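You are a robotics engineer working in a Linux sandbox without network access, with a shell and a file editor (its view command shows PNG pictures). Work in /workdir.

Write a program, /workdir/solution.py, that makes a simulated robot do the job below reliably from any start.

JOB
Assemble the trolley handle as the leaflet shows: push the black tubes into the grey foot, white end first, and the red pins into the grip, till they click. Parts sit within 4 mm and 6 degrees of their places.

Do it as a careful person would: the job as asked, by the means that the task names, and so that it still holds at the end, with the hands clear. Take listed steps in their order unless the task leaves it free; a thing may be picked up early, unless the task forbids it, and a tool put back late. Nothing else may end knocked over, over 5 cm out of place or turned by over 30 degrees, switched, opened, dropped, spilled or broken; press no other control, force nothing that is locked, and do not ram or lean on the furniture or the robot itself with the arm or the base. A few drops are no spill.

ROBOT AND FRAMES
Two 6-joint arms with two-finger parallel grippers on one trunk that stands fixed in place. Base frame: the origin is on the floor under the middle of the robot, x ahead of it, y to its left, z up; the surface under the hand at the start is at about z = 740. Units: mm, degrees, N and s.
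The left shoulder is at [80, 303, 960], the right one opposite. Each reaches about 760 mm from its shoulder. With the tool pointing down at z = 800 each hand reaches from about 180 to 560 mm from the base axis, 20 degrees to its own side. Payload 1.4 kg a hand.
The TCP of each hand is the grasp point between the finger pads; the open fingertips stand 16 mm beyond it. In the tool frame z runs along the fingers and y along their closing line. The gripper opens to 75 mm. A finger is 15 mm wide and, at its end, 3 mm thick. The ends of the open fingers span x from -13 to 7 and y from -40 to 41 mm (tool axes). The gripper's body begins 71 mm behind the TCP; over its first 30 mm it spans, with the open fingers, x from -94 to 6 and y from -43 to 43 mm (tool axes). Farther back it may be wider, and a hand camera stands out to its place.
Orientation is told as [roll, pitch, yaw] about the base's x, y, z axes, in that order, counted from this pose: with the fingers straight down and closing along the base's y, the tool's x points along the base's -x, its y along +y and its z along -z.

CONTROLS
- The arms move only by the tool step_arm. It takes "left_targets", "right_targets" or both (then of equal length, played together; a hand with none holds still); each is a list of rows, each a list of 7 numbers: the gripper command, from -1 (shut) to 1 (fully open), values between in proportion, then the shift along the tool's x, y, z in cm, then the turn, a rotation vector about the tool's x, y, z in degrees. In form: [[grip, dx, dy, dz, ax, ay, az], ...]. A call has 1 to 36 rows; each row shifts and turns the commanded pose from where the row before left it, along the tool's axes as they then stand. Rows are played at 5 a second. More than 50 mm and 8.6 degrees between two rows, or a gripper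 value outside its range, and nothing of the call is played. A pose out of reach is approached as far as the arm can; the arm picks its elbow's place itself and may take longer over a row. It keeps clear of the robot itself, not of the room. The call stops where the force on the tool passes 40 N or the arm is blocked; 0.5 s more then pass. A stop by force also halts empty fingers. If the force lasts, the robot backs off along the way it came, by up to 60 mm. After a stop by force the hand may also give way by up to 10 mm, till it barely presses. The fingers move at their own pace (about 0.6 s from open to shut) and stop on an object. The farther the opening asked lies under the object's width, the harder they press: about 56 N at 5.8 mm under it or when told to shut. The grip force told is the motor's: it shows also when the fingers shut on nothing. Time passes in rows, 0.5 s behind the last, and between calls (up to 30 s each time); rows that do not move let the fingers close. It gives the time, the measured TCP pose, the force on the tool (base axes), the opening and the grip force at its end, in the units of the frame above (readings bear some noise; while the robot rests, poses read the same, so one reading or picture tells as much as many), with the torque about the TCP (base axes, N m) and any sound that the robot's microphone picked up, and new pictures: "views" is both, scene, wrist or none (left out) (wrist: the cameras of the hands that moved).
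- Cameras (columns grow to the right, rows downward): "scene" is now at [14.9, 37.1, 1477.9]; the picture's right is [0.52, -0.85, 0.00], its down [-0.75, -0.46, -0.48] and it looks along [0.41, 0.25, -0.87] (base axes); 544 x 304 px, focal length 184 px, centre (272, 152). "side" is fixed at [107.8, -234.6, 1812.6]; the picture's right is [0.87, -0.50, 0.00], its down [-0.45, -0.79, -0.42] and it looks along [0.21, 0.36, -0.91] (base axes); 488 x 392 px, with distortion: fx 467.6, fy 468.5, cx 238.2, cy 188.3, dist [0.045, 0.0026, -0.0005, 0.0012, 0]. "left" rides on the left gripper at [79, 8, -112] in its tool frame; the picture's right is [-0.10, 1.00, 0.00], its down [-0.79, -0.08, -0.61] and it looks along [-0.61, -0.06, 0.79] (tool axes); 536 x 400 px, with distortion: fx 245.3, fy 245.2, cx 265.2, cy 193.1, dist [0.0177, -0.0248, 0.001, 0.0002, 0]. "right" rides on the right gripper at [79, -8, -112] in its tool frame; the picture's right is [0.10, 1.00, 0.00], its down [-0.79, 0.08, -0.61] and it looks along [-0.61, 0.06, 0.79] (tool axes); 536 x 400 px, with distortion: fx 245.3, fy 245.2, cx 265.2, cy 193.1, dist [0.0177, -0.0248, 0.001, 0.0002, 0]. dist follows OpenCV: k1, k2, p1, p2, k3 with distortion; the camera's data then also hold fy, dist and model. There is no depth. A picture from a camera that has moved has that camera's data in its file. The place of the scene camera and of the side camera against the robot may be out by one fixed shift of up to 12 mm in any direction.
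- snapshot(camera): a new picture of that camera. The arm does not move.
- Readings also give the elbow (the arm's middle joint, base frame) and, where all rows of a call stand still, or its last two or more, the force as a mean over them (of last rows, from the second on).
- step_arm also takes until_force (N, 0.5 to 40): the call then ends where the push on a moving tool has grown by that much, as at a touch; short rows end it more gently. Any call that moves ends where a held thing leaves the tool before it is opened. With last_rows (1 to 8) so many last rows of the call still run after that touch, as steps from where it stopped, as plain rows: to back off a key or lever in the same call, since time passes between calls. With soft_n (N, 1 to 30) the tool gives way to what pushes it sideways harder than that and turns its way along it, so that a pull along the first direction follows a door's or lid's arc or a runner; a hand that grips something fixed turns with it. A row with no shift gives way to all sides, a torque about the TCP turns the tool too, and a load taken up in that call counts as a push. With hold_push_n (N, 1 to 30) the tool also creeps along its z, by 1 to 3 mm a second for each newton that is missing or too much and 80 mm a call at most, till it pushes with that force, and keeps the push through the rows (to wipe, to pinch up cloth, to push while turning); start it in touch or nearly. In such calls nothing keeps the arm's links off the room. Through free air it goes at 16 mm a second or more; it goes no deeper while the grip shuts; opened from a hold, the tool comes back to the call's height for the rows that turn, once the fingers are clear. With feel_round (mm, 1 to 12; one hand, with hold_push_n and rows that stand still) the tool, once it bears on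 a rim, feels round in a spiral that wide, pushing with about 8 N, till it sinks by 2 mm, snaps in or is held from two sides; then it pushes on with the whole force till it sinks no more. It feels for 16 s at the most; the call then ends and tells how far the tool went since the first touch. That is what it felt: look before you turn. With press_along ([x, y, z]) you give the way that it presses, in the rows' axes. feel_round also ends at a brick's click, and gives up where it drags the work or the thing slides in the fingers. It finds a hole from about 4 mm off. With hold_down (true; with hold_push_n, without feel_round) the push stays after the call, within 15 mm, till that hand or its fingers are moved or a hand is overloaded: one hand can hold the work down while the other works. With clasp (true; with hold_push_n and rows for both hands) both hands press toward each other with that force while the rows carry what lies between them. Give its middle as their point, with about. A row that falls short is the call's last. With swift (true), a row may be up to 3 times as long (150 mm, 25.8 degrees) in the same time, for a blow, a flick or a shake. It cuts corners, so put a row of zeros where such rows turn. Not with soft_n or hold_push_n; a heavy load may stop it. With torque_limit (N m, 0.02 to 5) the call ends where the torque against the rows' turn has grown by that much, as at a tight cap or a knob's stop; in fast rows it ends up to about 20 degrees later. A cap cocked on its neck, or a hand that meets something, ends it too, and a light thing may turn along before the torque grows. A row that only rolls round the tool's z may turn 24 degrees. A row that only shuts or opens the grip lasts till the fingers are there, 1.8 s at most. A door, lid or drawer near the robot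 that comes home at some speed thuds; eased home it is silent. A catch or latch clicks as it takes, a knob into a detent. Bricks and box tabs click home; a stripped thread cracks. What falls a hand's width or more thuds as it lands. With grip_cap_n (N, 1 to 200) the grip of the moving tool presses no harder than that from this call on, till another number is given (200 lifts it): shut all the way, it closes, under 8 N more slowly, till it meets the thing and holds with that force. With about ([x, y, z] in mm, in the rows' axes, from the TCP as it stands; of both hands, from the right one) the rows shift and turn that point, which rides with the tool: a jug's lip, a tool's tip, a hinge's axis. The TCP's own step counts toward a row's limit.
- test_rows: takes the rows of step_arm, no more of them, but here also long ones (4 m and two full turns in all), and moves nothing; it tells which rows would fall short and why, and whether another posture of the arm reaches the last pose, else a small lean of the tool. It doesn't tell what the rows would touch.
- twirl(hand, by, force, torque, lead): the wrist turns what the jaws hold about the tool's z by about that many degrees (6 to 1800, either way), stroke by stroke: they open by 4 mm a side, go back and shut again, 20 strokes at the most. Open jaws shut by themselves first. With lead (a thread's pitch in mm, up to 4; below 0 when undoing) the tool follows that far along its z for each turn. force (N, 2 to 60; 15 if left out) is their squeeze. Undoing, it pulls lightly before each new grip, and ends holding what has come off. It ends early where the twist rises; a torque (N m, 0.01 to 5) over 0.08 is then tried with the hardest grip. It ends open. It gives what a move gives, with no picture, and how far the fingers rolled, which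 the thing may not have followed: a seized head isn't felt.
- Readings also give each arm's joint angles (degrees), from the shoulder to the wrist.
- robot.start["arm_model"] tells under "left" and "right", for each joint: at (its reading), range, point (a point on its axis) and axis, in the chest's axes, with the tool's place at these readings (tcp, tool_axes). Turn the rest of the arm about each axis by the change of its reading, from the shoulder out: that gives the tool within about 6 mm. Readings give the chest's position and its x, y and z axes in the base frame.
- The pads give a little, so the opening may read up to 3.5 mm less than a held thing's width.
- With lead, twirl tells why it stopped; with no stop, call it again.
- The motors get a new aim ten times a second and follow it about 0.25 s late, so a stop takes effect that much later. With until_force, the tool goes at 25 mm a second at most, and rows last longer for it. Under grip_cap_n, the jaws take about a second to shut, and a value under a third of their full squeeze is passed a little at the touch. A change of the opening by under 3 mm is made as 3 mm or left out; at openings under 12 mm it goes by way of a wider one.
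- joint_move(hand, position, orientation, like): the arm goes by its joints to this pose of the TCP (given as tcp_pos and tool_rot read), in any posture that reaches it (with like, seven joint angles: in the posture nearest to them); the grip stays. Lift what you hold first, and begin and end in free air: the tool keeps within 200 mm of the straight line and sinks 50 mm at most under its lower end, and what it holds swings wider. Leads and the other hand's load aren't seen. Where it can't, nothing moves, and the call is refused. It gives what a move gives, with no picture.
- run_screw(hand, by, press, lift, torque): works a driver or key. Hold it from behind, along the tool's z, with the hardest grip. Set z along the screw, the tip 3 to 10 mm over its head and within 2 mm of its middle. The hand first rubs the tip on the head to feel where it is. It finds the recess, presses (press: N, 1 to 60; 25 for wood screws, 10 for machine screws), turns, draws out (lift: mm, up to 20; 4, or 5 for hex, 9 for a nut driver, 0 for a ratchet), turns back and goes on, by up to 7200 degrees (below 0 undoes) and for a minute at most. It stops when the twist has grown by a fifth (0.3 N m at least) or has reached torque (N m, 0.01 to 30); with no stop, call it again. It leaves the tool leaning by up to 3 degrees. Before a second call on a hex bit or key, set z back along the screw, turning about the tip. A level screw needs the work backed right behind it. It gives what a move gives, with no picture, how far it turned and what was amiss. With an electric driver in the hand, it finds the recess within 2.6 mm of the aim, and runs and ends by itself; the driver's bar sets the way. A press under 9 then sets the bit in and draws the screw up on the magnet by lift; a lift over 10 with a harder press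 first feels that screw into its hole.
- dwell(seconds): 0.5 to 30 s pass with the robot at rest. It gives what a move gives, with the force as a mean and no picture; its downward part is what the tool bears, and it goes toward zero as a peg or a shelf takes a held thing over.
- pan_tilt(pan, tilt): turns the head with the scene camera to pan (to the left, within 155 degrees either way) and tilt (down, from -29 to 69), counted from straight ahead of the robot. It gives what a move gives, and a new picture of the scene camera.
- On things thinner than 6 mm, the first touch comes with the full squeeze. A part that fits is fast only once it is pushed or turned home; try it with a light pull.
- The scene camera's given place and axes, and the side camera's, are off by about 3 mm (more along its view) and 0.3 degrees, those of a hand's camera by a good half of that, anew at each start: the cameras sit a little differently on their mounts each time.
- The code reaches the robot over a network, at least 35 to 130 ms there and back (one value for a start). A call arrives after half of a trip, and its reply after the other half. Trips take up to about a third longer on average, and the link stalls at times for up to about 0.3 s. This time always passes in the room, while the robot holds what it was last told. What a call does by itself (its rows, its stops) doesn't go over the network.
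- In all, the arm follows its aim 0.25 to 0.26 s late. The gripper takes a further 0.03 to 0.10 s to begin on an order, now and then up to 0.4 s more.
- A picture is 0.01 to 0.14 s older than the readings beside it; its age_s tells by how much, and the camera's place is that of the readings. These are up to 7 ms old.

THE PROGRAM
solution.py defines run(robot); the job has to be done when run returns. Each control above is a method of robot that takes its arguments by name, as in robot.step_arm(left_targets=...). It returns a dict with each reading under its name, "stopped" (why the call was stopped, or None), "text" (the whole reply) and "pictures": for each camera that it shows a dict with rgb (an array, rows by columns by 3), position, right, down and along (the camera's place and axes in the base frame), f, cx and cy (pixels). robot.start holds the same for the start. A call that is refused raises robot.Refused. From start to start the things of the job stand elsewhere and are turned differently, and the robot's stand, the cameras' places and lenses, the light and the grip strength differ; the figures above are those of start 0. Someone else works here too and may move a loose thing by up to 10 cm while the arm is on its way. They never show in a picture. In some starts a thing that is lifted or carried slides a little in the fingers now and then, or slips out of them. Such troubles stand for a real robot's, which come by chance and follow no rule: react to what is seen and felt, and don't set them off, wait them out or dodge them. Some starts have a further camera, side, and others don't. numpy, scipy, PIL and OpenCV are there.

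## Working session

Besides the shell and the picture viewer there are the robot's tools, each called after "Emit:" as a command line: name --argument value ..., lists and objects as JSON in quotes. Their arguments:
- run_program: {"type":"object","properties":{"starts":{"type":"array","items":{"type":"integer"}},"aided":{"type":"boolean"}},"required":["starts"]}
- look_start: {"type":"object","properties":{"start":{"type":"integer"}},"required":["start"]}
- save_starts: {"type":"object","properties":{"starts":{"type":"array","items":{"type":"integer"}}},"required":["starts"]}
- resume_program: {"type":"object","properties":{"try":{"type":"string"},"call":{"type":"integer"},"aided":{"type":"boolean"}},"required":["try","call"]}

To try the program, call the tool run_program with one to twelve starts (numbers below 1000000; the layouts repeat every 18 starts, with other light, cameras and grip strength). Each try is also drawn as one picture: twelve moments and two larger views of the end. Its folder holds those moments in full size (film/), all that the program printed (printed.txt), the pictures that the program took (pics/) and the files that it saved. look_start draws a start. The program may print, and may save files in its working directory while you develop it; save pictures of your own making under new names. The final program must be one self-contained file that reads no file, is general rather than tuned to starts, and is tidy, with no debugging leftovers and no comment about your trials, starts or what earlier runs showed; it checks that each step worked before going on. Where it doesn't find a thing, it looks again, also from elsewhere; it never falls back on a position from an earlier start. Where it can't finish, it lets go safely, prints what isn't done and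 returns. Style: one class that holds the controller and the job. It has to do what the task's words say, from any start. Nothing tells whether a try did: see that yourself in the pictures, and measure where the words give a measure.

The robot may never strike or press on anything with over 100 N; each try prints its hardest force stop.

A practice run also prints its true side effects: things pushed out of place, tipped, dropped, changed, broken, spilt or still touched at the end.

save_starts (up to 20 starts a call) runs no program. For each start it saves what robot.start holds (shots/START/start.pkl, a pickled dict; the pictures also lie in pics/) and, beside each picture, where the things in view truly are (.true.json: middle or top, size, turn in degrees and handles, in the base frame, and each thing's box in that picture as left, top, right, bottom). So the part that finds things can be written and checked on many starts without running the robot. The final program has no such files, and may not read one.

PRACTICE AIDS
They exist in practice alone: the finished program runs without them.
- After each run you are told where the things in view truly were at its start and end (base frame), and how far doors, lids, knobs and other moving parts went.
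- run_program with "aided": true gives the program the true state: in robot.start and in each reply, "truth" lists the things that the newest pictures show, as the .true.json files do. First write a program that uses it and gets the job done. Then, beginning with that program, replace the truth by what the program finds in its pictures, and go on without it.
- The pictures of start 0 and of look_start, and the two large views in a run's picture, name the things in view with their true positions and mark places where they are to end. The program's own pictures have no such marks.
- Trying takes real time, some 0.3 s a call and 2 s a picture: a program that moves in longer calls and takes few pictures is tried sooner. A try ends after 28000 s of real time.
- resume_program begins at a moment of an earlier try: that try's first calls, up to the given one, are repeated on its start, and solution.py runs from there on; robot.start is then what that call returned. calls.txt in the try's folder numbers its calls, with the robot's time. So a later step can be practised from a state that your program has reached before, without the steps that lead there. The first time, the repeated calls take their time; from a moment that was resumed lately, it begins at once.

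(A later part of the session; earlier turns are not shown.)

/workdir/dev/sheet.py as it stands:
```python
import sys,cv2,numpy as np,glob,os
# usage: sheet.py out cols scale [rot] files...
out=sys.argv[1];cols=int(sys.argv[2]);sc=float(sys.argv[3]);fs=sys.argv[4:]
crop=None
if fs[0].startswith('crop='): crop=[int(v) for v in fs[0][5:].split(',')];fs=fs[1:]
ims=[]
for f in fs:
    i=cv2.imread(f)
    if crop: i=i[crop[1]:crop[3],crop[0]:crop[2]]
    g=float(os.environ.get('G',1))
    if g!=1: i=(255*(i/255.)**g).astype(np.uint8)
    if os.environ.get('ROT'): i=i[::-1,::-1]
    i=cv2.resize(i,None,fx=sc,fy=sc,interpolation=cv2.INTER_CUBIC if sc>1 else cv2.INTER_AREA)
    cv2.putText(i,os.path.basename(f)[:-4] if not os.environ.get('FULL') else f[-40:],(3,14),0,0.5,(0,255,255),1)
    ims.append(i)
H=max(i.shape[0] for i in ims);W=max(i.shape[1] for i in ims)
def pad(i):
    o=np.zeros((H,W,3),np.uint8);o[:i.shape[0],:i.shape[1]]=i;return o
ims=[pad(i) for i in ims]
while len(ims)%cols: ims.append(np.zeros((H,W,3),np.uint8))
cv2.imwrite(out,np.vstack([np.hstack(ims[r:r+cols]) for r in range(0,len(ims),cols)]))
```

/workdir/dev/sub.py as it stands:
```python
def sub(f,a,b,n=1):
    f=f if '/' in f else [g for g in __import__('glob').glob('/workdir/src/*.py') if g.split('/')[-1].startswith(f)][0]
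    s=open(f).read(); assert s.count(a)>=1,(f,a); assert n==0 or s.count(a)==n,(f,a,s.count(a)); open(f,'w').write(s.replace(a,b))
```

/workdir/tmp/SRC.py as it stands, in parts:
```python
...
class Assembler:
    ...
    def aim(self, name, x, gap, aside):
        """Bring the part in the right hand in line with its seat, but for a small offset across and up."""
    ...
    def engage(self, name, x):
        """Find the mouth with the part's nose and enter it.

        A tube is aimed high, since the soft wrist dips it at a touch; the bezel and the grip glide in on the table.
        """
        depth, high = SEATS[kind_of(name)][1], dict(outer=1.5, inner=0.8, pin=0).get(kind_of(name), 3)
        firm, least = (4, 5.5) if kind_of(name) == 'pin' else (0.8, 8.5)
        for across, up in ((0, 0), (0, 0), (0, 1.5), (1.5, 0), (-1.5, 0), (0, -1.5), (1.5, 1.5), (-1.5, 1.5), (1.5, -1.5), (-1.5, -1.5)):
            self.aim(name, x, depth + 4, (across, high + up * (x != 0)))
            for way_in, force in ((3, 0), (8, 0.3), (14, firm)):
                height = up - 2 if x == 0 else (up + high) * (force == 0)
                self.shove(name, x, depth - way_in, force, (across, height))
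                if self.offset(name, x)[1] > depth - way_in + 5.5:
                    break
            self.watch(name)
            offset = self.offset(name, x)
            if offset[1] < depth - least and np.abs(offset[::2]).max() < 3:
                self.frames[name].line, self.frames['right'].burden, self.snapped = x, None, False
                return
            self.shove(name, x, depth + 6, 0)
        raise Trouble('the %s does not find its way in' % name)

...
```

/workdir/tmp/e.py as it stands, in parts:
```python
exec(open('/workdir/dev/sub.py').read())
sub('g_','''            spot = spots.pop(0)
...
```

```bash
cd /workdir && python3 dev/sheet.py tmp/s247.png 2 1.3 runs/051_start247/pics/{382,393}_{right,left}.png && grep -n "engage bezel" -A60 runs/051_start247/notes.txt | cut -c1-170 | head -90
```

```text
63:[302 529s] engage bezel 0
64-shove 16 0 [323] off [ 0.1 17.5  0.6] rot [-0.3 -0.   0. ] FR [-0.9, -3.1, 1.7] FL [-0.8, -0.1, 16.9] w 35.4 25.2
65-shove 11 0.3 [324] off [-0.8 14.8  0.9] rot [-0.6  0.1 -0.2] FR [-1.0, -2.9, 2.2] FL [-1.3, 0.4, 18.4] w 35.4 25.2
66-shove 5 0.8 [325] off [-0.9 14.2  1.4] rot [-2.   0.3  0.1] FR [0.0, -0.8, 0.4] FL [1.0, 1.1, 18.4] w 35.4 25.2
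67-shove 25 0 [327] off [-0.5 23.8  1.7] rot [-0.2  0.1  0.1] FR [2.2, 2.7, -0.9] FL [-0.7, 1.1, 18.1] w 35.4 25.2
68-shove 16 0 [335] off [ 1.  18.2 -0.1] rot [-0.  -0.1  0.1] FR [-2.0, -2.5, 1.4] FL [1.7, 1.6, 18.7] w 35.4 25.2
69-shove 11 0.3 [336] off [ 1.3 18.1 -0.4] rot [-1.1  0.1  0.1] FR [0.3, -0.8, 1.3] FL [1.4, 0.4, 18.8] w 35.4 25.2
70-shove 25 0 [338] off [ 0.5 24.4  1.7] rot [-0.2 -0.1 -0.2] FR [1.8, 2.3, -0.8] FL [0.2, 1.1, 18.9] w 35.4 25.2
71-shove 16 0 [345] off [ 1.4 18.1  0.1] rot [ 0.  -0.1  0.1] FR [-0.6, -4.2, 0.0] FL [1.2, 1.9, 19.4] w 35.4 25.2
72-shove 11 0.3 [346] off [ 1.5 18.1  0.6] rot [-1.5  0.2  0.1] FR [0.3, -0.8, 1.5] FL [0.7, 0.4, 19.5] w 35.4 25.2
73-shove 25 0 [348] off [-0.1 24.2  1.9] rot [-0.1  0.2 -0.2] FR [0.7, 2.5, -1.5] FL [-0.7, 1.2, 19.5] w 35.4 25.2
74-shove 16 0 [365] off [ 3.  18.2  0.2] rot [-0.3 -0.   0. ] FR [-1.9, -2.8, 0.1] FL [0.2, 0.9, 18.2] w 35.4 25.2
75-shove 11 0.3 [366] off [ 2.7 18.2  0.4] rot [-1.3  0.   0. ] FR [-0.9, -3.3, 0.1] FL [0.1, 1.5, 17.5] w 35.4 25.2
76-shove 25 0 [368] off [ 0.8 24.3  1.5] rot [-0.1 -0.   0.2] FR [1.1, 3.1, -1.1] FL [1.3, 0.2, 19.7] w 35.4 25.2
77-shove 16 0 [372] off [ 0.3 18.3  0. ] rot [-0.4  0.  -0.1] FR [-2.2, -3.6, -0.3] FL [-1.8, 1.2, 18.8] w 35.4 25.2
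78-shove 11 0.3 [373] off [-0.  18.1 -0.2] rot [-1.4 -0.1  0. ] FR [-1.7, -3.6, 2.2] FL [-1.5, 0.8, 17.6] w 35.4 25.2
79-shove 25 0 [375] off [ 0.3 24.   1.7] rot [-0.1 -0.2  0.1] FR [2.2, 1.6, -0.6] FL [-0.2, -0.2, 19.3] w 35.4 25.2
80-shove 16 0 [381] off [ 1.  17.9  0.2] rot [-0.2  0.1 -0.1] FR [-1.9, -4.3, 0.4] FL [0.8, 1.2, 19.4] w 35.4 25.2
81-shove 11 0.3 [382] off [ 1.3 18.   0.4] rot [-1.1  0.1  0. ] FR [0.3, -2.0, 0.8] FL [-0.7, 0.8, 17.8] w 35.4 25.2
82-shove 25 0 [384] off [ 1.9 24.8  1.4] rot [-0.2 -0.  -0.1] FR [2.0, 1.6, -1.7] FL [-2.0, 0.5, 19.4] w 35.4 25.2
83-shove 16 0 [405] off [ 2.5 18.7  0.2] rot [-0.1  0.1 -0.1] FR [-2.0, -3.6, 0.9] FL [-0.2, 0.6, 18.7] w 35.4 25.2
84-shove 11 0.3 [406] off [ 2.8 18.8  0.5] rot [-1.2  0.2 -0.1] FR [-1.4, -2.6, 1.4] FL [1.3, 0.6, 19.1] w 35.4 25.2
85-shove 25 0 [408] off [-0.2 24.1  1.2] rot [-0.1 -0.1  0.2] FR [2.1, 2.7, -1.3] FL [1.6, 0.8, 19.1] w 35.4 25.2
86-shove 16 0 [415] off [-0.5 18.2  0.2] rot [-0.1 -0.1 -0. ] FR [-2.2, -2.9, 0.9] FL [0.1, -0.2, 18.5] w 35.4 25.2
87-shove 11 0.3 [416] off [-0.2 18.   0.3] rot [-1.4  0.1 -0. ] FR [1.0, -0.5, 2.0] FL [-1.6, 0.6, 17.3] w 35.4 25.2
88-shove 25 0 [418] off [ 1.2 24.2  1.4] rot [ 0.3 -0.2  0.1] FR [1.7, 2.4, -0.7] FL [0.8, 0.6, 18.2] w 35.4 25.2
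89-shove 16 0 [426] off [ 2.4 17.7 -0.2] rot [-0.2  0.1  0. ] FR [-1.8, -3.8, 1.1] FL [-0.3, 0.6, 18.3] w 35.4 25.2
90-shove 11 0.3 [427] off [ 2.6 18.  -0.1] rot [-1.2  0.1  0. ] FR [-1.8, -4.1, 1.5] FL [-2.5, 0.9, 17.7] w 35.4 25.2
91-shove 25 0 [429] off [ 0.4 24.3  1.3] rot [ 0.2 -0.1  0.2] FR [2.4, 2.6, -0.4] FL [-2.8, 0.2, 18.2] w 35.4 25.2
92-shove 16 0 [453] off [ 0.2 18.5  0.1] rot [-0.1 -0.1 -0.3] FR [-2.4, -3.6, 0.7] FL [1.1, 1.3, 18.6] w 35.4 25.2
93-shove 11 0.3 [454] off [ 0.3 18.   0.4] rot [-1.2 -0.1 -0.1] FR [-0.1, -2.9, 1.7] FL [-0.1, 0.1, 17.7] w 35.4 25.2
94-shove 25 0 [456] off [ 0.1 25.2  1.6] rot [-0.  -0.1  0.2] FR [1.7, 2.6, -0.6] FL [0.0, 1.8, 19.7] w 35.4 25.2
95-PRINT Trouble: the bezel does not find its way in
96-   at Trouble attempt:2103 > fit_next:2125 > join:2071 > enter:2030 > engage:1923
97-[456 747s] recover
98-[461 754s] release right
99-[465 760s] release left
100-[468 765s] search
101-[468 765s] join bezel 0
102-[468 765s] fetch bezel
103-[470 768s] grasp right bezel
104-[483 784s] grasp left foot
105:[492 800s] engage bezel 0
106-shove 16 0 [509] off [ 1.1 19.5  0. ] rot [-0.5  0.  -0.4] FR [-2.4, -4.0, 1.1] FL [-0.5, -0.2, 18.7] w 35.4 25.2
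107-shove 11 0.3 [510] off [ 1.3 19.2  0.1] rot [-1.6  0.1 -0.2] FR [-3.0, -5.9, 1.0] FL [-1.4, 0.5, 17.8] w 35.4 25.2
108-shove 25 0 [512] off [-0.6 24.6  1.4] rot [-0.2  0.2  0.1] FR [2.0, 2.7, -1.1] FL [-2.1, -0.3, 18.5] w 35.4 25.2
109-shove 16 0 [520] off [ 0.5 18.  -0.1] rot [-0.4  0.1  0. ] FR [-1.4, -3.1, 1.5] FL [0.0, 0.6, 18.7] w 35.4 25.2
110-shove 11 0.3 [521] off [ 0.4 18.7 -0.2] rot [-1.7  0.3 -0.2] FR [-2.2, -5.9, 1.6] FL [1.3, 1.5, 19.6] w 35.4 25.2
111-shove 25 0 [523] off [ 0.  22.4  1.1] rot [ 0.2 -0.2  0.2] FR [0.8, 2.2, -0.7] FL [-2.4, 0.0, 18.3] w 35.4 25.2
112-shove 16 0 [537] off [ 1.1 17.8  0.3] rot [ 0.3  0.1 -0.2] FR [-1.8, -2.6, 0.5] FL [1.7, -0.6, 18.3] w 35.4 25.2
113-shove 11 0.3 [538] off [ 1.5 18.   0.1] rot [-1.3 -0.  -0.2] FR [-2.2, -3.4, 2.5] FL [1.6, 0.1, 18.1] w 35.4 25.2
114-shove 25 0 [540] off [ 0.9 23.9  0.9] rot [-0.1  0.   0.1] FR [2.4, 1.9, -1.3] FL [1.4, -0.3, 18.0] w 35.4 25.2
115-shove 16 0 [554] off [ 2.4 18.7  0. ] rot [-0.3 -0.   0. ] FR [-1.7, -2.6, 1.8] FL [-1.5, 0.2, 17.6] w 35.4 25.2
116-shove 11 0.3 [555] off [ 2.4 18.2 -0.3] rot [-1.5  0.2 -0.2] FR [-2.1, -4.0, 1.8] FL [-0.7, 0.2, 17.4] w 35.4 25.2
117-shove 25 0 [557] off [ 0.5 23.   1.2] rot [ 0.2 -0.2  0.1] FR [1.6, 2.2, -0.3] FL [-1.6, -0.2, 19.0] w 35.4 25.2
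118-shove 16 0 [569] off [-0.1 18.   0.1] rot [ 0.  0. -0.] FR [-1.7, -2.7, 0.8] FL [-2.0, 0.0, 17.1] w 35.4 25.2
119-shove 11 0.3 [570] off [-0.2 18.4 -0.1] rot [-1.2  0.  -0.2] FR [-0.2, -1.9, 1.9] FL [-0.3, 0.3, 17.2] w 35.4 25.2
120-shove 25 0 [572] off [ 0.5 22.9  1.1] rot [ 0.1 -0.1  0.4] FR [1.4, 2.8, -0.2] FL [-2.6, -0.4, 18.5] w 35.4 25.2
121-shove 16 0 [578] off [ 0.4 18.1 -0.1] rot [-0.1 -0.1 -0.1] FR [-1.4, -2.8, 1.0] FL [-1.8, 0.0, 18.1] w 35.4 25.2
122-shove 11 0.3 [579] off [ 0.6 17.9  0.2] rot [-1.1 -0.  -0.1] FR [0.2, -1.4, 2.4] FL [-1.2, 0.5, 17.2] w 35.4 25.2
123-shove 25 0 [581] off [ 0.5 23.6  0.3] rot [ 0.1 -0.1  0.2] FR [2.5, 2.3, -0.4] FL [-0.7, -0.2, 18.3] w 35.4 25.2
124-shove 16 0 [589] off [ 2.7 17.9 -0.3] rot [-0.2  0.  -0.1] FR [-1.6, -2.6, -0.9] FL [0.6, -0.2, 18.3] w 35.4 25.2
125-shove 11 0.3 [590] off [ 3.2 17.4 -0.1] rot [-1.3  0.  -0.1] FR [0.6, -0.9, 1.7] FL [0.1, 0.0, 18.3] w 35.4 25.2
126-shove 25 0 [592] off [ 0.8 24.6  0.8] rot [ 0.   0.1 -0.3] FR [2.5, 2.7, -1.5] FL [-0.1, -0.1, 19.4] w 35.4 25.2
127-shove 16 0 [596] off [-0.2 18.  -0.3] rot [-0.3 -0.  -0.2] FR [-0.6, -3.1, -0.6] FL [-0.1, -0.1, 18.2] w 35.4 25.2
128-shove 11 0.3 [597] off [-0.5 17.8 -0.5] rot [-1.1  0.1 -0.2] FR [-2.6, -3.9, 2.0] FL [0.3, 0.5, 18.5] w 35.4 25.2
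129-shove 25 0 [599] off [ 0.9 24.   0.9] rot [ 0.2 -0.  -0. ] FR [1.3, 3.3, -0.9] FL [-1.6, -0.2, 18.0] w 35.4 25.2
130-shove 16 0 [616] off [ 3.4 18.4  0.2] rot [ 0.2 -0.  -0.3] FR [-1.3, -3.8, 0.7] FL [0.5, 0.4, 17.7] w 35.4 25.2
131-shove 11 0.3 [617] off [ 3.1 18.1  0.1] rot [-1.4  0.1 -0.1] FR [0.7, -2.5, 2.5] FL [-0.8, -0.4, 18.1] w 35.4 25.2
132-shove 25 0 [619] off [ 0.4 23.3  1.4] rot [ 0.2 -0.1  0.2] FR [2.9, 2.4, -0.7] FL [-1.4, -1.0, 19.4] w 35.4 25.2
133-shove 16 0 [629] off [ 0.8 18.1 -0.1] rot [-0.1 -0.1 -0.1] FR [-0.6, -3.3, 0.3] FL [-0.6, -0.5, 18.8] w 35.4 25.2
134-shove 11 0.3 [630] off [ 0.2 18.5 -0.3] rot [-1.4  0.2 -0.2] FR [-3.1, -4.7, 1.5] FL [0.5, 0.5, 21.0] w 35.4 25.2
135-shove 25 0 [632] off [-0.2 23.2  0.9] rot [-0.2 -0.1  0.1] FR [1.4, 2.8, -1.2] FL [-0.7, 0.4, 18.9] w 35.4 25.2
136-PRINT Trouble: the bezel does not find its way in
137-   at Trouble attempt:2103 > fit_next:2125 > join:2071 > enter:2030 > engage:1923
138-[632 1001s] recover
139-[637 1008s] release right
140-[641 1013s] release left
141-[644 1018s] search
142-[644 1018s] join bezel 0
143-[644 1018s] fetch bezel
144-[646 1022s] grasp right bezel
145-[658 1037s] grasp left foot
146:[667 1052s] engage bezel 0
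147-shove 16 0 [672] off [ 0.4 16.4  0.5] rot [-0.3 -0.3  0.2] FR [-1.9, -3.0, 1.1] FL [-2.2, 1.5, 17.8] w 35.4 25.2
148-shove 11 0.3 [673] off [-1.  11.5  0.3] rot [-0.4 -0.1  0. ] FR [-1.5, -2.4, 1.2] FL [-4.6, 0.8, 18.7] w 35.4 25.2
149-shove 5 0.8 [674] off [0.2 0.7 0.1] rot [ 0.4 -0.   0.3] FR [-3.2, -2.7, 0.5] FL [2.3, 0.5, 18.8] w 35.4 25.2
150-[675 1066s] slide bezel 0 2
151-[675 1066s] push_home bezel 0
152-shove -1 4 [676] off [-1.  -1.4  0.7] rot [-0.6  0.1 -0.1] FR [-4.8, -3.9, 0.9] FL [-2.3, 1.0, 18.6] w 35.4 25.2
```

View /workdir/tmp/s247.png

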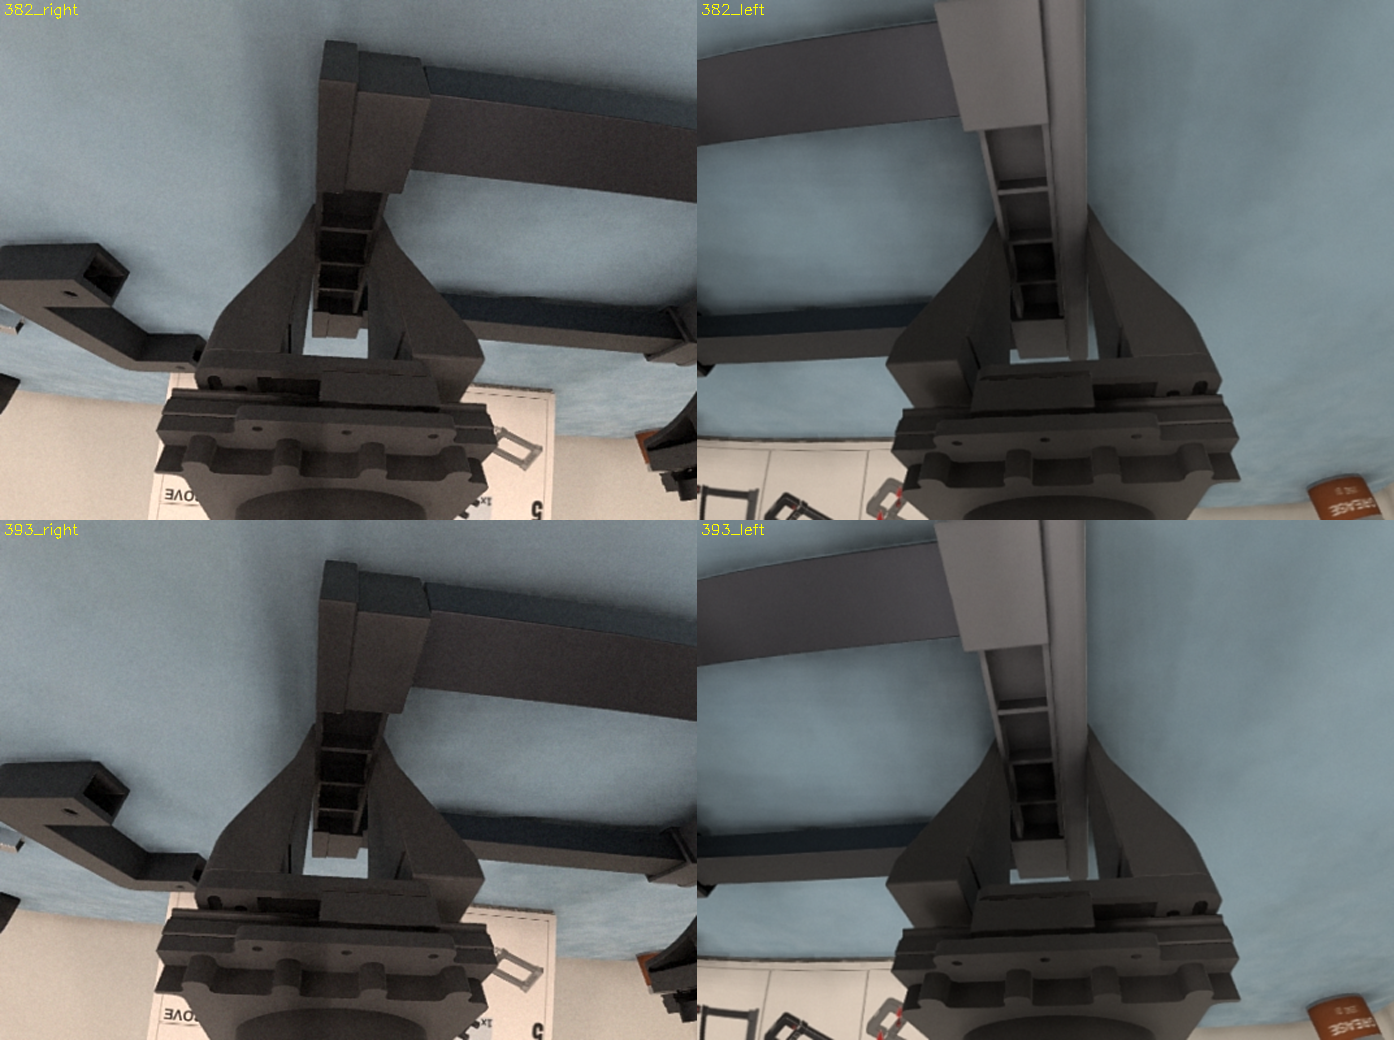

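```bash
cd /workdir && python3 - <<'E'
exec(open('dev/sub.py').read())
sub('h_','''        for across, up in ((0, 0), (0, 0), (0, 1.5), (1.5, 0), (-1.5, 0), (0, -1.5), (1.5, 1.5), (-1.5, 1.5), (1.5, -1.5), (-1.5, -1.5)):
            self.aim(name, x, depth + 4, (across, high + up * (x != 0)))
            for way_in, force in ((3, 0), (8, 0.3), (14, firm)):
                height = up - 2 if x == 0 else (up + high) * (force == 0)
''','''        sideways = [(across, 0) for across in (-0.7, -2.2, -3.5, 0.8, -2.2, -0.7, 2.2, -3.5, -1.5, 0)]
        around = [(0, 0), (0, 0), (0, 1.5), (1.5, 0), (-1.5, 0), (0, -1.5), (1.5, 1.5), (-1.5, 1.5), (1.5, -1.5), (-1.5, -1.5)]
        for across, up in sideways if x == 0 else around:
            self.aim(name, x, depth + 4, (across, high + up))
            for way_in, force in ((3, 0), (8, 0.3), (14, firm)):
                height = -2 if x == 0 else (up + high) * (force == 0)
''')
E
./final.sh; python3 dev/lint.py; sed -n 1,12p dev/whole.py; cat src/i_run.py
```

```text
ok
attrs never read set()
2153 lines; >140: 0 >150: 0
exec(open('/workdir/dev/mock.py').read())
traced(Assembler,['shift_part','set_free','join','recover','bring_back'])
_print=lambda *a:None
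TRIES=4
twist=float(sys.argv[1])
for run in sys.argv[2:]:
    a=load(run,'survey',Mock).boot(); a.note_gaps(); LOG.clear(); t=time.time()
    ok=a.attempt(a.place_foot); sp=a.least_spare(a.site[None])[0] if ok else -1; site=a.site.copy()
    for k,st in enumerate(STEPS):
        if k==2 and twist: a.frames['foot'].T=a.frames['foot'].T@turn('z',twist)
        ok=ok and a.attempt(a.fit_next,*st)
    sys.stdout.write(f"{run} site {site[:2,3]} {yaw_of(site):.0f} spare {sp:.0f} {'ok' if ok else 'FAIL'} moves {sum('shift_part' in l for l in LOG)} back {sum('bring_back' in l for l in LOG)} {time.time()-t:.0f}s "+' | '.join(l.replace('PRINT ','') for l in LOG if l.startswith(('PRINT','!!','dragged')))[:200]+'\n'); sys.stdout.flush()

    # ---- the job

    def attempt(self, step, *args):
        """Do a step; after trouble, free the hands, find what has moved, and try again. Tells whether it came off."""
        self.failed_grasps = []
        for _ in range(TRIES):
            try:
                if self.troubled:
                    self.recover()
                step(*args)
                return True
            except Exception as why:
                print('Trouble: %s' % why)
                self.troubled = True
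        return False

    def recover(self):
        for hand in reversed(HANDS):
            self.let_go(hand)
            if self.frames[hand].adrift:
                self.set_command(hand)
        self.doubt_work()
        self.search(self.doubtful(PARTS))
        self.troubled = False

    def fit_next(self, kind, x):
        """Fill a place with the part that is already on its way there, or else with the nearest of its kind."""
        if self.strayed():
            self.bring_back()
        names = [name for name in PARTS if kind_of(name) == kind and self.frames[name].line in (None, x)]
        name = min(names, key=lambda name: (self.frames[name].line is None, np.linalg.norm((self.pose(name) - self.seat(name, x))[:2, 3])))
        self.join(name, x)
        self.frames[name].home = True

    def inspect(self):
        """See that the parts fitted last have not undone the others."""
        for name in ('bezel', 'grip', 'pin 1', 'pin 2'):
            self.snapped = False
            self.join(name, self.frames[name].line)

    def clear_hands(self):
        for hand in reversed(HANDS):
            self.let_go(hand)
            self.park(hand)

    def assemble(self):
        steps = [('finding the parts', self.survey), ('placing the foot', self.place_foot)]
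        steps += [('fitting the %s at %d mm' % step, self.fit_next, *step) for step in STEPS]
        steps += [('checking the handle', self.inspect)]
        while steps and self.attempt(*steps[0][1:]):
            steps.pop(0)
        undone = [step[0] for step in steps] + ['parking the hands'] * (not self.attempt(self.clear_hands))
        print('Not done: %s.' % ', '.join(undone) if undone else 'The handle is assembled.')
```

```bash
cd /workdir && mkdir -p tmp/src_052 && cp src/*.py tmp/src_052/ && cp solution.py tmp/solution_052.py && python3 -c "import ast;ast.parse(open('solution.py').read())" && grep -c "notes.txt\|truth\|pickle" solution.py
```

```text
0
```

Emit:
run_program --starts '[248,249,250,251,252,253,254,255,256,257,258,259]' --aided false

```text
start 248: the program ran to its end; ended at 1403 s after 840 calls; force stops 1, the hardest at 40 N; side effects: none; picture: runs/052_start248/film.png
truly, at the start (base frame, mm): handle foot middle [520.0, 373.0, 753.0], turned -30.0 degrees; guide bezel middle [594.0, 512.0, 753.0], turned 17.0 degrees; inner tube middle [291.0, -79.0, 747.0], turned 8.0 degrees; inner tube middle [417.0, 75.0, 747.0], turned -18.0 degrees; hand grip middle [602.0, -191.0, 753.0], turned -165.0 degrees; outer tube middle [279.0, 290.0, 749.0], turned -1.0 degrees; outer tube middle [354.0, 354.0, 749.0], turned -7.0 degrees; lock pin middle [397.0, -339.0, 748.0], turned 176.0 degrees; lock pin middle [526.0, 3.0, 748.0], turned -109.0 degrees; pin block middle [328.0, -265.0, 750.0], turned -90.0 degrees
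truly, at the end (base frame, mm): handle foot middle [399.0, 322.0, 753.0], turned 2.0 degrees; guide bezel middle [406.0, 105.0, 753.0], turned 2.0 degrees; inner tube middle [338.0, 183.0, 753.0], turned 2.0 degrees; inner tube middle [468.0, 186.0, 753.0], turned 2.0 degrees; hand grip middle [408.0, 39.0, 753.0], turned -89.0 degrees; outer tube middle [337.0, 213.0, 753.0], turned 2.0 degrees; outer tube middle [467.0, 216.0, 753.0], turned 2.0 degrees; lock pin middle [342.0, 63.0, 760.0], turned -40.0 degrees; lock pin middle [472.0, 66.0, 760.0], turned -42.0 degrees; pin block middle [328.0, -265.0, 750.0], turned -90.0 degrees
Trouble: the foot has left its site
Trouble: stopped in row 5 (right hand): the force on the tool passed its limit at 40 N (the readings are from after the stop); the commanded pose is now the measured one
The handle is assembled.

start 249: the program ran to its end; ended at 1221 s after 832 calls; force stops 0; side effects: none; picture: runs/052_start249/film.png
truly, at the start (base frame, mm): handle foot middle [428.0, 387.0, 753.0], turned -32.0 degrees; guide bezel middle [426.0, 530.0, 753.0], turned 2.0 degrees; inner tube middle [256.0, 17.0, 747.0], turned -5.0 degrees; inner tube middle [313.0, -43.0, 747.0], turned -1.0 degrees; hand grip middle [416.0, 110.0, 753.0], turned 21.0 degrees; outer tube middle [253.0, 312.0, 749.0], turned -3.0 degrees; outer tube middle [306.0, 340.0, 749.0], turned 3.0 degrees; lock pin middle [362.0, -189.0, 748.0], turned -67.0 degrees; lock pin middle [418.0, -309.0, 748.0], turned 136.0 degrees; pin block middle [278.0, -265.0, 750.0], turned -90.0 degrees; leaflet middle [673.0, 33.0, 873.0], turned -77.0 degrees
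truly, at the end (base frame, mm): handle foot middle [390.0, 321.0, 753.0], turned 2.0 degrees; guide bezel middle [399.0, 102.0, 753.0], turned 2.0 degrees; inner tube middle [331.0, 181.0, 753.0], turned 2.0 degrees; inner tube middle [461.0, 186.0, 753.0], turned 2.0 degrees; hand grip middle [402.0, 38.0, 753.0], turned -88.0 degrees; outer tube middle [329.0, 211.0, 753.0], turned 2.0 degrees; outer tube middle [459.0, 216.0, 753.0], turned 2.0 degrees; lock pin middle [336.0, 61.0, 760.0], turned -87.0 degrees; lock pin middle [466.0, 66.0, 760.0], turned -93.0 degrees; pin block middle [278.0, -265.0, 750.0], turned -90.0 degrees
Trouble: stopped in row 7 (left hand): the held thing left the tool; the commanded pose is now the measured one
The handle is assembled.

start 250: the program ran to its end; ended at 1414 s after 906 calls; force stops 0; side effects: none; picture: runs/052_start250/film.png
truly, at the start (base frame, mm): handle foot middle [507.0, 241.0, 753.0], turned -3.0 degrees; guide bezel middle [445.0, 373.0, 753.0], turned 6.0 degrees; inner tube middle [286.0, -189.0, 747.0], turned 7.0 degrees; inner tube middle [347.0, -222.0, 747.0], turned 3.0 degrees; hand grip middle [490.0, -270.0, 753.0], turned 89.0 degrees; outer tube middle [288.0, 226.0, 749.0], turned -13.0 degrees; outer tube middle [391.0, 78.0, 749.0], turned -13.0 degrees; lock pin middle [687.0, -375.0, 748.0], turned 64.0 degrees; lock pin middle [271.0, -487.0, 748.0], turned -128.0 degrees; pin block middle [328.0, -415.0, 750.0], turned -90.0 degrees; leaflet middle [751.0, 72.0, 873.0], turned -99.0 degrees
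truly, at the end (base frame, mm): handle foot middle [431.0, 204.0, 753.0], turned 1.0 degrees; guide bezel middle [434.0, -15.0, 753.0], turned 1.0 degrees; inner tube middle [368.0, 66.0, 753.0], turned 1.0 degrees; inner tube middle [498.0, 68.0, 753.0], turned 1.0 degrees; hand grip middle [436.0, -79.0, 753.0], turned -89.0 degrees; outer tube middle [367.0, 96.0, 753.0], turned 1.0 degrees; outer tube middle [497.0, 98.0, 753.0], turned 1.0 degrees; lock pin middle [501.0, -52.0, 760.0], turned -79.0 degrees; lock pin middle [371.0, -55.0, 760.0], turned 118.0 degrees; pin block middle [328.0, -415.0, 750.0], turned -90.0 degrees
Trouble: the outer 2 is not where it was
The handle is assembled.

start 251: the program ran to its end; ended at 1260 s after 780 calls; force stops 0; side effects: none; picture: runs/052_start251/film.png
truly, at the start (base frame, mm): handle foot middle [687.0, 54.0, 753.0], turned -26.0 degrees; guide bezel middle [781.0, 163.0, 753.0], turned -68.0 degrees; inner tube middle [247.0, -85.0, 747.0], turned -38.0 degrees; inner tube middle [332.0, -188.0, 747.0], turned -59.0 degrees; hand grip middle [278.0, -545.0, 753.0], turned -36.0 degrees; outer tube middle [513.0, 173.0, 749.0], turned -51.0 degrees; outer tube middle [602.0, 176.0, 749.0], turned -45.0 degrees; lock pin middle [538.0, -194.0, 748.0], turned 140.0 degrees; lock pin middle [416.0, -220.0, 748.0], turned -164.0 degrees
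truly, at the end (base frame, mm): handle foot middle [437.0, 34.0, 753.0], turned -11.0 degrees; guide bezel middle [396.0, -181.0, 753.0], turned -11.0 degrees; inner tube middle [347.0, -89.0, 753.0], turned -11.0 degrees; inner tube middle [475.0, -114.0, 753.0], turned -11.0 degrees; hand grip middle [384.0, -244.0, 753.0], turned -101.0 degrees; outer tube middle [353.0, -59.0, 753.0], turned -11.0 degrees; outer tube middle [480.0, -84.0, 753.0], turned -11.0 degrees; lock pin middle [452.0, -232.0, 760.0], turned 142.0 degrees; lock pin middle [325.0, -207.0, 759.0], turned -93.0 degrees; tape measure middle [382.0, -735.0, 773.0], turned -110.0 degrees; pin block middle [115.0, -278.0, 750.0], turned -135.0 degrees
The handle is assembled.

start 252: the program ran to its end; ended at 1493 s after 913 calls; force stops 0; side effects: none; picture: runs/052_start252/film.png
truly, at the start (base frame, mm): handle foot middle [447.0, 342.0, 753.0], turned -30.0 degrees; guide bezel middle [420.0, 470.0, 753.0], turned -15.0 degrees; inner tube middle [224.0, -28.0, 747.0], turned 4.0 degrees; inner tube middle [300.0, -51.0, 747.0], turned -4.0 degrees; hand grip middle [427.0, 50.0, 753.0], turned 79.0 degrees; outer tube middle [232.0, 252.0, 749.0], turned -1.0 degrees; outer tube middle [289.0, 264.0, 749.0], turned 4.0 degrees; lock pin middle [417.0, -194.0, 748.0], turned -60.0 degrees; lock pin middle [506.0, -32.0, 748.0], turned -4.0 degrees; pin block middle [278.0, -315.0, 750.0], turned -90.0 degrees; leaflet middle [702.0, 114.0, 873.0], turned -91.0 degrees
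truly, at the end (base frame, mm): handle foot middle [438.0, 264.0, 753.0], turned 2.0 degrees; guide bezel middle [444.0, 46.0, 753.0], turned 2.0 degrees; inner tube middle [507.0, 128.0, 753.0], turned 2.0 degrees; inner tube middle [377.0, 124.0, 753.0], turned 2.0 degrees; hand grip middle [447.0, -20.0, 753.0], turned -88.0 degrees; outer tube middle [376.0, 154.0, 753.0], turned 2.0 degrees; outer tube middle [506.0, 158.0, 753.0], turned 2.0 degrees; lock pin middle [381.0, 4.0, 759.0], turned -165.0 degrees; lock pin middle [511.0, 7.0, 759.0], turned -26.0 degrees; pin block middle [278.0, -315.0, 750.0], turned -90.0 degrees
Trouble: the outer 2 has moved
Trouble: the grip is not home
The handle is assembled.

start 253: the program ran to its end; ended at 1236 s after 803 calls; force stops 0; side effects: none; picture: runs/052_start253/film.png
truly, at the start (base frame, mm): handle foot middle [491.0, 398.0, 753.0], turned -16.0 degrees; guide bezel middle [458.0, 533.0, 753.0], turned -6.0 degrees; inner tube middle [297.0, -14.0, 747.0], turned 9.0 degrees; inner tube middle [354.0, -50.0, 747.0], turned 0.0 degrees; hand grip middle [476.0, 44.0, 753.0], turned -93.0 degrees; outer tube middle [288.0, 354.0, 749.0], turned 8.0 degrees; outer tube middle [354.0, 338.0, 749.0], turned 3.0 degrees; lock pin middle [531.0, -208.0, 748.0], turned -173.0 degrees; lock pin middle [412.0, -120.0, 748.0], turned 177.0 degrees; pin block middle [328.0, -265.0, 750.0], turned -90.0 degrees
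truly, at the end (base frame, mm): handle foot middle [448.0, 301.0, 753.0], turned -8.0 degrees; guide bezel middle [417.0, 86.0, 753.0], turned -8.0 degrees; inner tube middle [364.0, 175.0, 753.0], turned -9.0 degrees; inner tube middle [493.0, 156.0, 753.0], turned -9.0 degrees; hand grip middle [406.0, 21.0, 753.0], turned -99.0 degrees; outer tube middle [368.0, 205.0, 753.0], turned -8.0 degrees; outer tube middle [497.0, 186.0, 753.0], turned -8.0 degrees; lock pin middle [474.0, 36.0, 760.0], turned -63.0 degrees; lock pin middle [346.0, 56.0, 759.0], turned 172.0 degrees; pin block middle [328.0, -265.0, 750.0], turned -90.0 degrees
Trouble: stopped in row 6 (left hand): the held thing left the tool; the commanded pose is now the measured one
The handle is assembled.

start 254: the program ran to its end; ended at 1265 s after 776 calls; force stops 0; side effects: none; picture: runs/052_start254/film.png
truly, at the start (base frame, mm): handle foot middle [543.0, 220.0, 753.0], turned 22.0 degrees; guide bezel middle [651.0, 332.0, 753.0], turned 16.0 degrees; inner tube middle [343.0, -202.0, 747.0], turned 4.0 degrees; inner tube middle [511.0, -90.0, 747.0], turned -2.0 degrees; hand grip middle [594.0, -425.0, 753.0], turned 122.0 degrees; outer tube middle [320.0, 194.0, 749.0], turned -2.0 degrees; outer tube middle [409.0, 244.0, 749.0], turned 2.0 degrees; lock pin middle [571.0, -194.0, 748.0], turned -114.0 degrees; lock pin middle [452.0, -325.0, 748.0], turned 159.0 degrees; pin block middle [378.0, -415.0, 750.0], turned -90.0 degrees
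truly, at the end (base frame, mm): handle foot middle [462.0, 267.0, 753.0], turned -4.0 degrees; guide bezel middle [448.0, 49.0, 753.0], turned -4.0 degrees; inner tube middle [388.0, 134.0, 753.0], turned -4.0 degrees; inner tube middle [518.0, 125.0, 753.0], turned -3.0 degrees; hand grip middle [444.0, -16.0, 753.0], turned -94.0 degrees; outer tube middle [390.0, 164.0, 753.0], turned -4.0 degrees; outer tube middle [520.0, 156.0, 753.0], turned -4.0 degrees; lock pin middle [510.0, 5.0, 759.0], turned -99.0 degrees; pin block middle [378.0, -415.0, 750.0], turned -90.0 degrees
The handle is assembled.

start 255: the program ran to its end; ended at 1209 s after 703 calls; force stops 0; side effects: none; picture: runs/052_start255/film.png
truly, at the start (base frame, mm): handle foot middle [507.0, 272.0, 753.0], turned 3.0 degrees; guide bezel middle [515.0, 407.0, 753.0], turned -31.0 degrees; inner tube middle [300.0, -167.0, 747.0], turned 6.0 degrees; inner tube middle [480.0, -142.0, 747.0], turned -14.0 degrees; hand grip middle [687.0, -431.0, 753.0], turned 56.0 degrees; outer tube middle [280.0, 231.0, 749.0], turned -6.0 degrees; outer tube middle [344.0, 164.0, 749.0], turned -2.0 degrees; lock pin middle [481.0, -322.0, 748.0], turned -113.0 degrees; lock pin middle [613.0, -303.0, 748.0], turned 116.0 degrees; pin block middle [328.0, -365.0, 750.0], turned -90.0 degrees
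truly, at the end (base frame, mm): handle foot middle [494.0, 235.0, 753.0], turned -5.0 degrees; guide bezel middle [475.0, 18.0, 753.0], turned -5.0 degrees; inner tube middle [547.0, 93.0, 753.0], turned -5.0 degrees; inner tube middle [418.0, 104.0, 753.0], turned -5.0 degrees; hand grip middle [470.0, -47.0, 753.0], turned -95.0 degrees; outer tube middle [550.0, 123.0, 753.0], turned -5.0 degrees; outer tube middle [420.0, 134.0, 753.0], turned -5.0 degrees; lock pin middle [408.0, -16.0, 760.0], turned 153.0 degrees; lock pin middle [537.0, -27.0, 759.0], turned -95.0 degrees; pin block middle [328.0, -365.0, 750.0], turned -90.0 degrees
The handle is assembled.

start 256: the program ran to its end; ended at 1339 s after 772 calls; force stops 0; side effects: none; picture: runs/052_start256/film.png
truly, at the start (base frame, mm): handle foot middle [569.0, 263.0, 753.0], turned 0.0 degrees; guide bezel middle [467.0, 373.0, 753.0], turned 35.0 degrees; inner tube middle [311.0, -28.0, 747.0], turned 2.0 degrees; inner tube middle [474.0, -84.0, 747.0], turned -3.0 degrees; hand grip middle [586.0, -345.0, 753.0], turned -1.0 degrees; outer tube middle [323.0, 251.0, 749.0], turned 6.0 degrees; outer tube middle [405.0, 180.0, 749.0], turned -8.0 degrees; lock pin middle [451.0, -367.0, 748.0], turned -13.0 degrees; lock pin middle [599.0, -72.0, 748.0], turned -10.0 degrees; pin block middle [378.0, -315.0, 750.0], turned -90.0 degrees
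truly, at the end (base frame, mm): handle foot middle [485.0, 264.0, 753.0], turned -4.0 degrees; guide bezel middle [471.0, 45.0, 753.0], turned -3.0 degrees; inner tube middle [411.0, 132.0, 753.0], turned -4.0 degrees; inner tube middle [541.0, 123.0, 753.0], turned -4.0 degrees; hand grip middle [467.0, -18.0, 753.0], turned -94.0 degrees; outer tube middle [413.0, 162.0, 753.0], turned -4.0 degrees; outer tube middle [543.0, 153.0, 753.0], turned -4.0 degrees; lock pin middle [404.0, 12.0, 760.0], turned -37.0 degrees; lock pin middle [533.0, 3.0, 760.0], turned -114.0 degrees; pin block middle [378.0, -315.0, 750.0], turned -90.0 degrees
Trouble: stopped in row 5 (right hand): the held thing left the tool; the commanded pose is now the measured one
Trouble: stopped in row 6 (right hand): the held thing left the tool; the commanded pose is now the measured one
Trouble: stopped in row 7 (left hand): the held thing left the tool; the commanded pose is now the measured one
Trouble: stopped in row 6 (right hand): the held thing left the tool; the commanded pose is now the measured one
The handle is assembled.

start 257: the program ran to its end; ended at 1244 s after 786 calls; force stops 1, the hardest at 40 N; side effects: none; picture: runs/052_start257/film.png
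truly, at the start (base frame, mm): handle foot middle [463.0, 338.0, 753.0], turned 18.0 degrees; guide bezel middle [390.0, 504.0, 753.0], turned 17.0 degrees; inner tube middle [242.0, -12.0, 747.0], turned 9.0 degrees; inner tube middle [359.0, -69.0, 747.0], turned 10.0 degrees; hand grip middle [443.0, -338.0, 753.0], turned 66.0 degrees; outer tube middle [242.0, 363.0, 749.0], turned 5.0 degrees; outer tube middle [324.0, 217.0, 749.0], turned -2.0 degrees; lock pin middle [476.0, -121.0, 748.0], turned 160.0 degrees; lock pin middle [377.0, 107.0, 748.0], turned -169.0 degrees; pin block middle [278.0, -265.0, 750.0], turned -90.0 degrees
truly, at the end (base frame, mm): handle foot middle [385.0, 316.0, 753.0], turned 2.0 degrees; guide bezel middle [392.0, 98.0, 753.0], turned 2.0 degrees; inner tube middle [325.0, 176.0, 753.0], turned 2.0 degrees; inner tube middle [455.0, 180.0, 753.0], turned 2.0 degrees; hand grip middle [394.0, 32.0, 753.0], turned -88.0 degrees; outer tube middle [324.0, 207.0, 753.0], turned 2.0 degrees; outer tube middle [454.0, 211.0, 753.0], turned 2.0 degrees; lock pin middle [328.0, 56.0, 759.0], turned -52.0 degrees; lock pin middle [458.0, 60.0, 760.0], turned -92.0 degrees; pin block middle [278.0, -265.0, 750.0], turned -90.0 degrees
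Trouble: stopped in row 5 (right hand): the force on the tool passed its limit at 40 N (the readings are from after the stop); the commanded pose is now the measured one
The handle is assembled.

start 258: the program ran to its end; ended at 1241 s after 735 calls; force stops 0; side effects: none; picture: runs/052_start258/film.png
truly, at the start (base frame, mm): handle foot middle [555.0, 182.0, 753.0], turned -3.0 degrees; guide bezel middle [596.0, 364.0, 753.0], turned -12.0 degrees; inner tube middle [344.0, -136.0, 747.0], turned 2.0 degrees; inner tube middle [403.0, -100.0, 747.0], turned -5.0 degrees; hand grip middle [533.0, -121.0, 753.0], turned 138.0 degrees; outer tube middle [331.0, 193.0, 749.0], turned -1.0 degrees; outer tube middle [387.0, 228.0, 749.0], turned 6.0 degrees; lock pin middle [481.0, -277.0, 748.0], turned -103.0 degrees; lock pin middle [341.0, -335.0, 748.0], turned 11.0 degrees; pin block middle [378.0, -415.0, 750.0], turned -90.0 degrees
truly, at the end (base frame, mm): handle foot middle [477.0, 219.0, 753.0], turned 1.0 degrees; guide bezel middle [479.0, 2.0, 753.0], turned 1.0 degrees; inner tube middle [414.0, 80.0, 753.0], turned 1.0 degrees; inner tube middle [544.0, 82.0, 753.0], turned 1.0 degrees; hand grip middle [481.0, -65.0, 753.0], turned -89.0 degrees; outer tube middle [413.0, 111.0, 753.0], turned 1.0 degrees; outer tube middle [543.0, 113.0, 753.0], turned 1.0 degrees; lock pin middle [545.0, -39.0, 760.0], turned -107.0 degrees; lock pin middle [415.0, -41.0, 759.0], turned 119.0 degrees; pin block middle [378.0, -415.0, 750.0], turned -90.0 degrees
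The handle is assembled.

start 259: the program ran to its end; ended at 1288 s after 783 calls; force stops 0; side effects: none; picture: runs/052_start259/film.png
truly, at the start (base frame, mm): handle foot middle [381.0, 379.0, 753.0], turned 36.0 degrees; guide bezel middle [419.0, 513.0, 753.0], turned -26.0 degrees; inner tube middle [182.0, -19.0, 747.0], turned 10.0 degrees; inner tube middle [250.0, -33.0, 747.0], turned -3.0 degrees; hand grip middle [372.0, 79.0, 753.0], turned -71.0 degrees; outer tube middle [196.0, 387.0, 749.0], turned -1.0 degrees; outer tube middle [252.0, 335.0, 749.0], turned 4.0 degrees; lock pin middle [498.0, -97.0, 748.0], turned 102.0 degrees; lock pin middle [498.0, 63.0, 748.0], turned 4.0 degrees; pin block middle [228.0, -265.0, 750.0], turned -90.0 degrees; leaflet middle [679.0, 178.0, 873.0], turned -90.0 degrees
truly, at the end (base frame, mm): handle foot middle [414.0, 321.0, 753.0], turned -4.0 degrees; guide bezel middle [398.0, 104.0, 753.0], turned -4.0 degrees; inner tube middle [469.0, 179.0, 753.0], turned -4.0 degrees; inner tube middle [339.0, 188.0, 753.0], turned -4.0 degrees; hand grip middle [393.0, 38.0, 753.0], turned -94.0 degrees; outer tube middle [471.0, 209.0, 753.0], turned -4.0 degrees; outer tube middle [341.0, 219.0, 753.0], turned -4.0 degrees; lock pin middle [460.0, 59.0, 759.0], turned 16.0 degrees; lock pin middle [331.0, 68.0, 759.0], turned -62.0 degrees; pin block middle [228.0, -265.0, 750.0], turned -90.0 degrees
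The handle is assembled.
```

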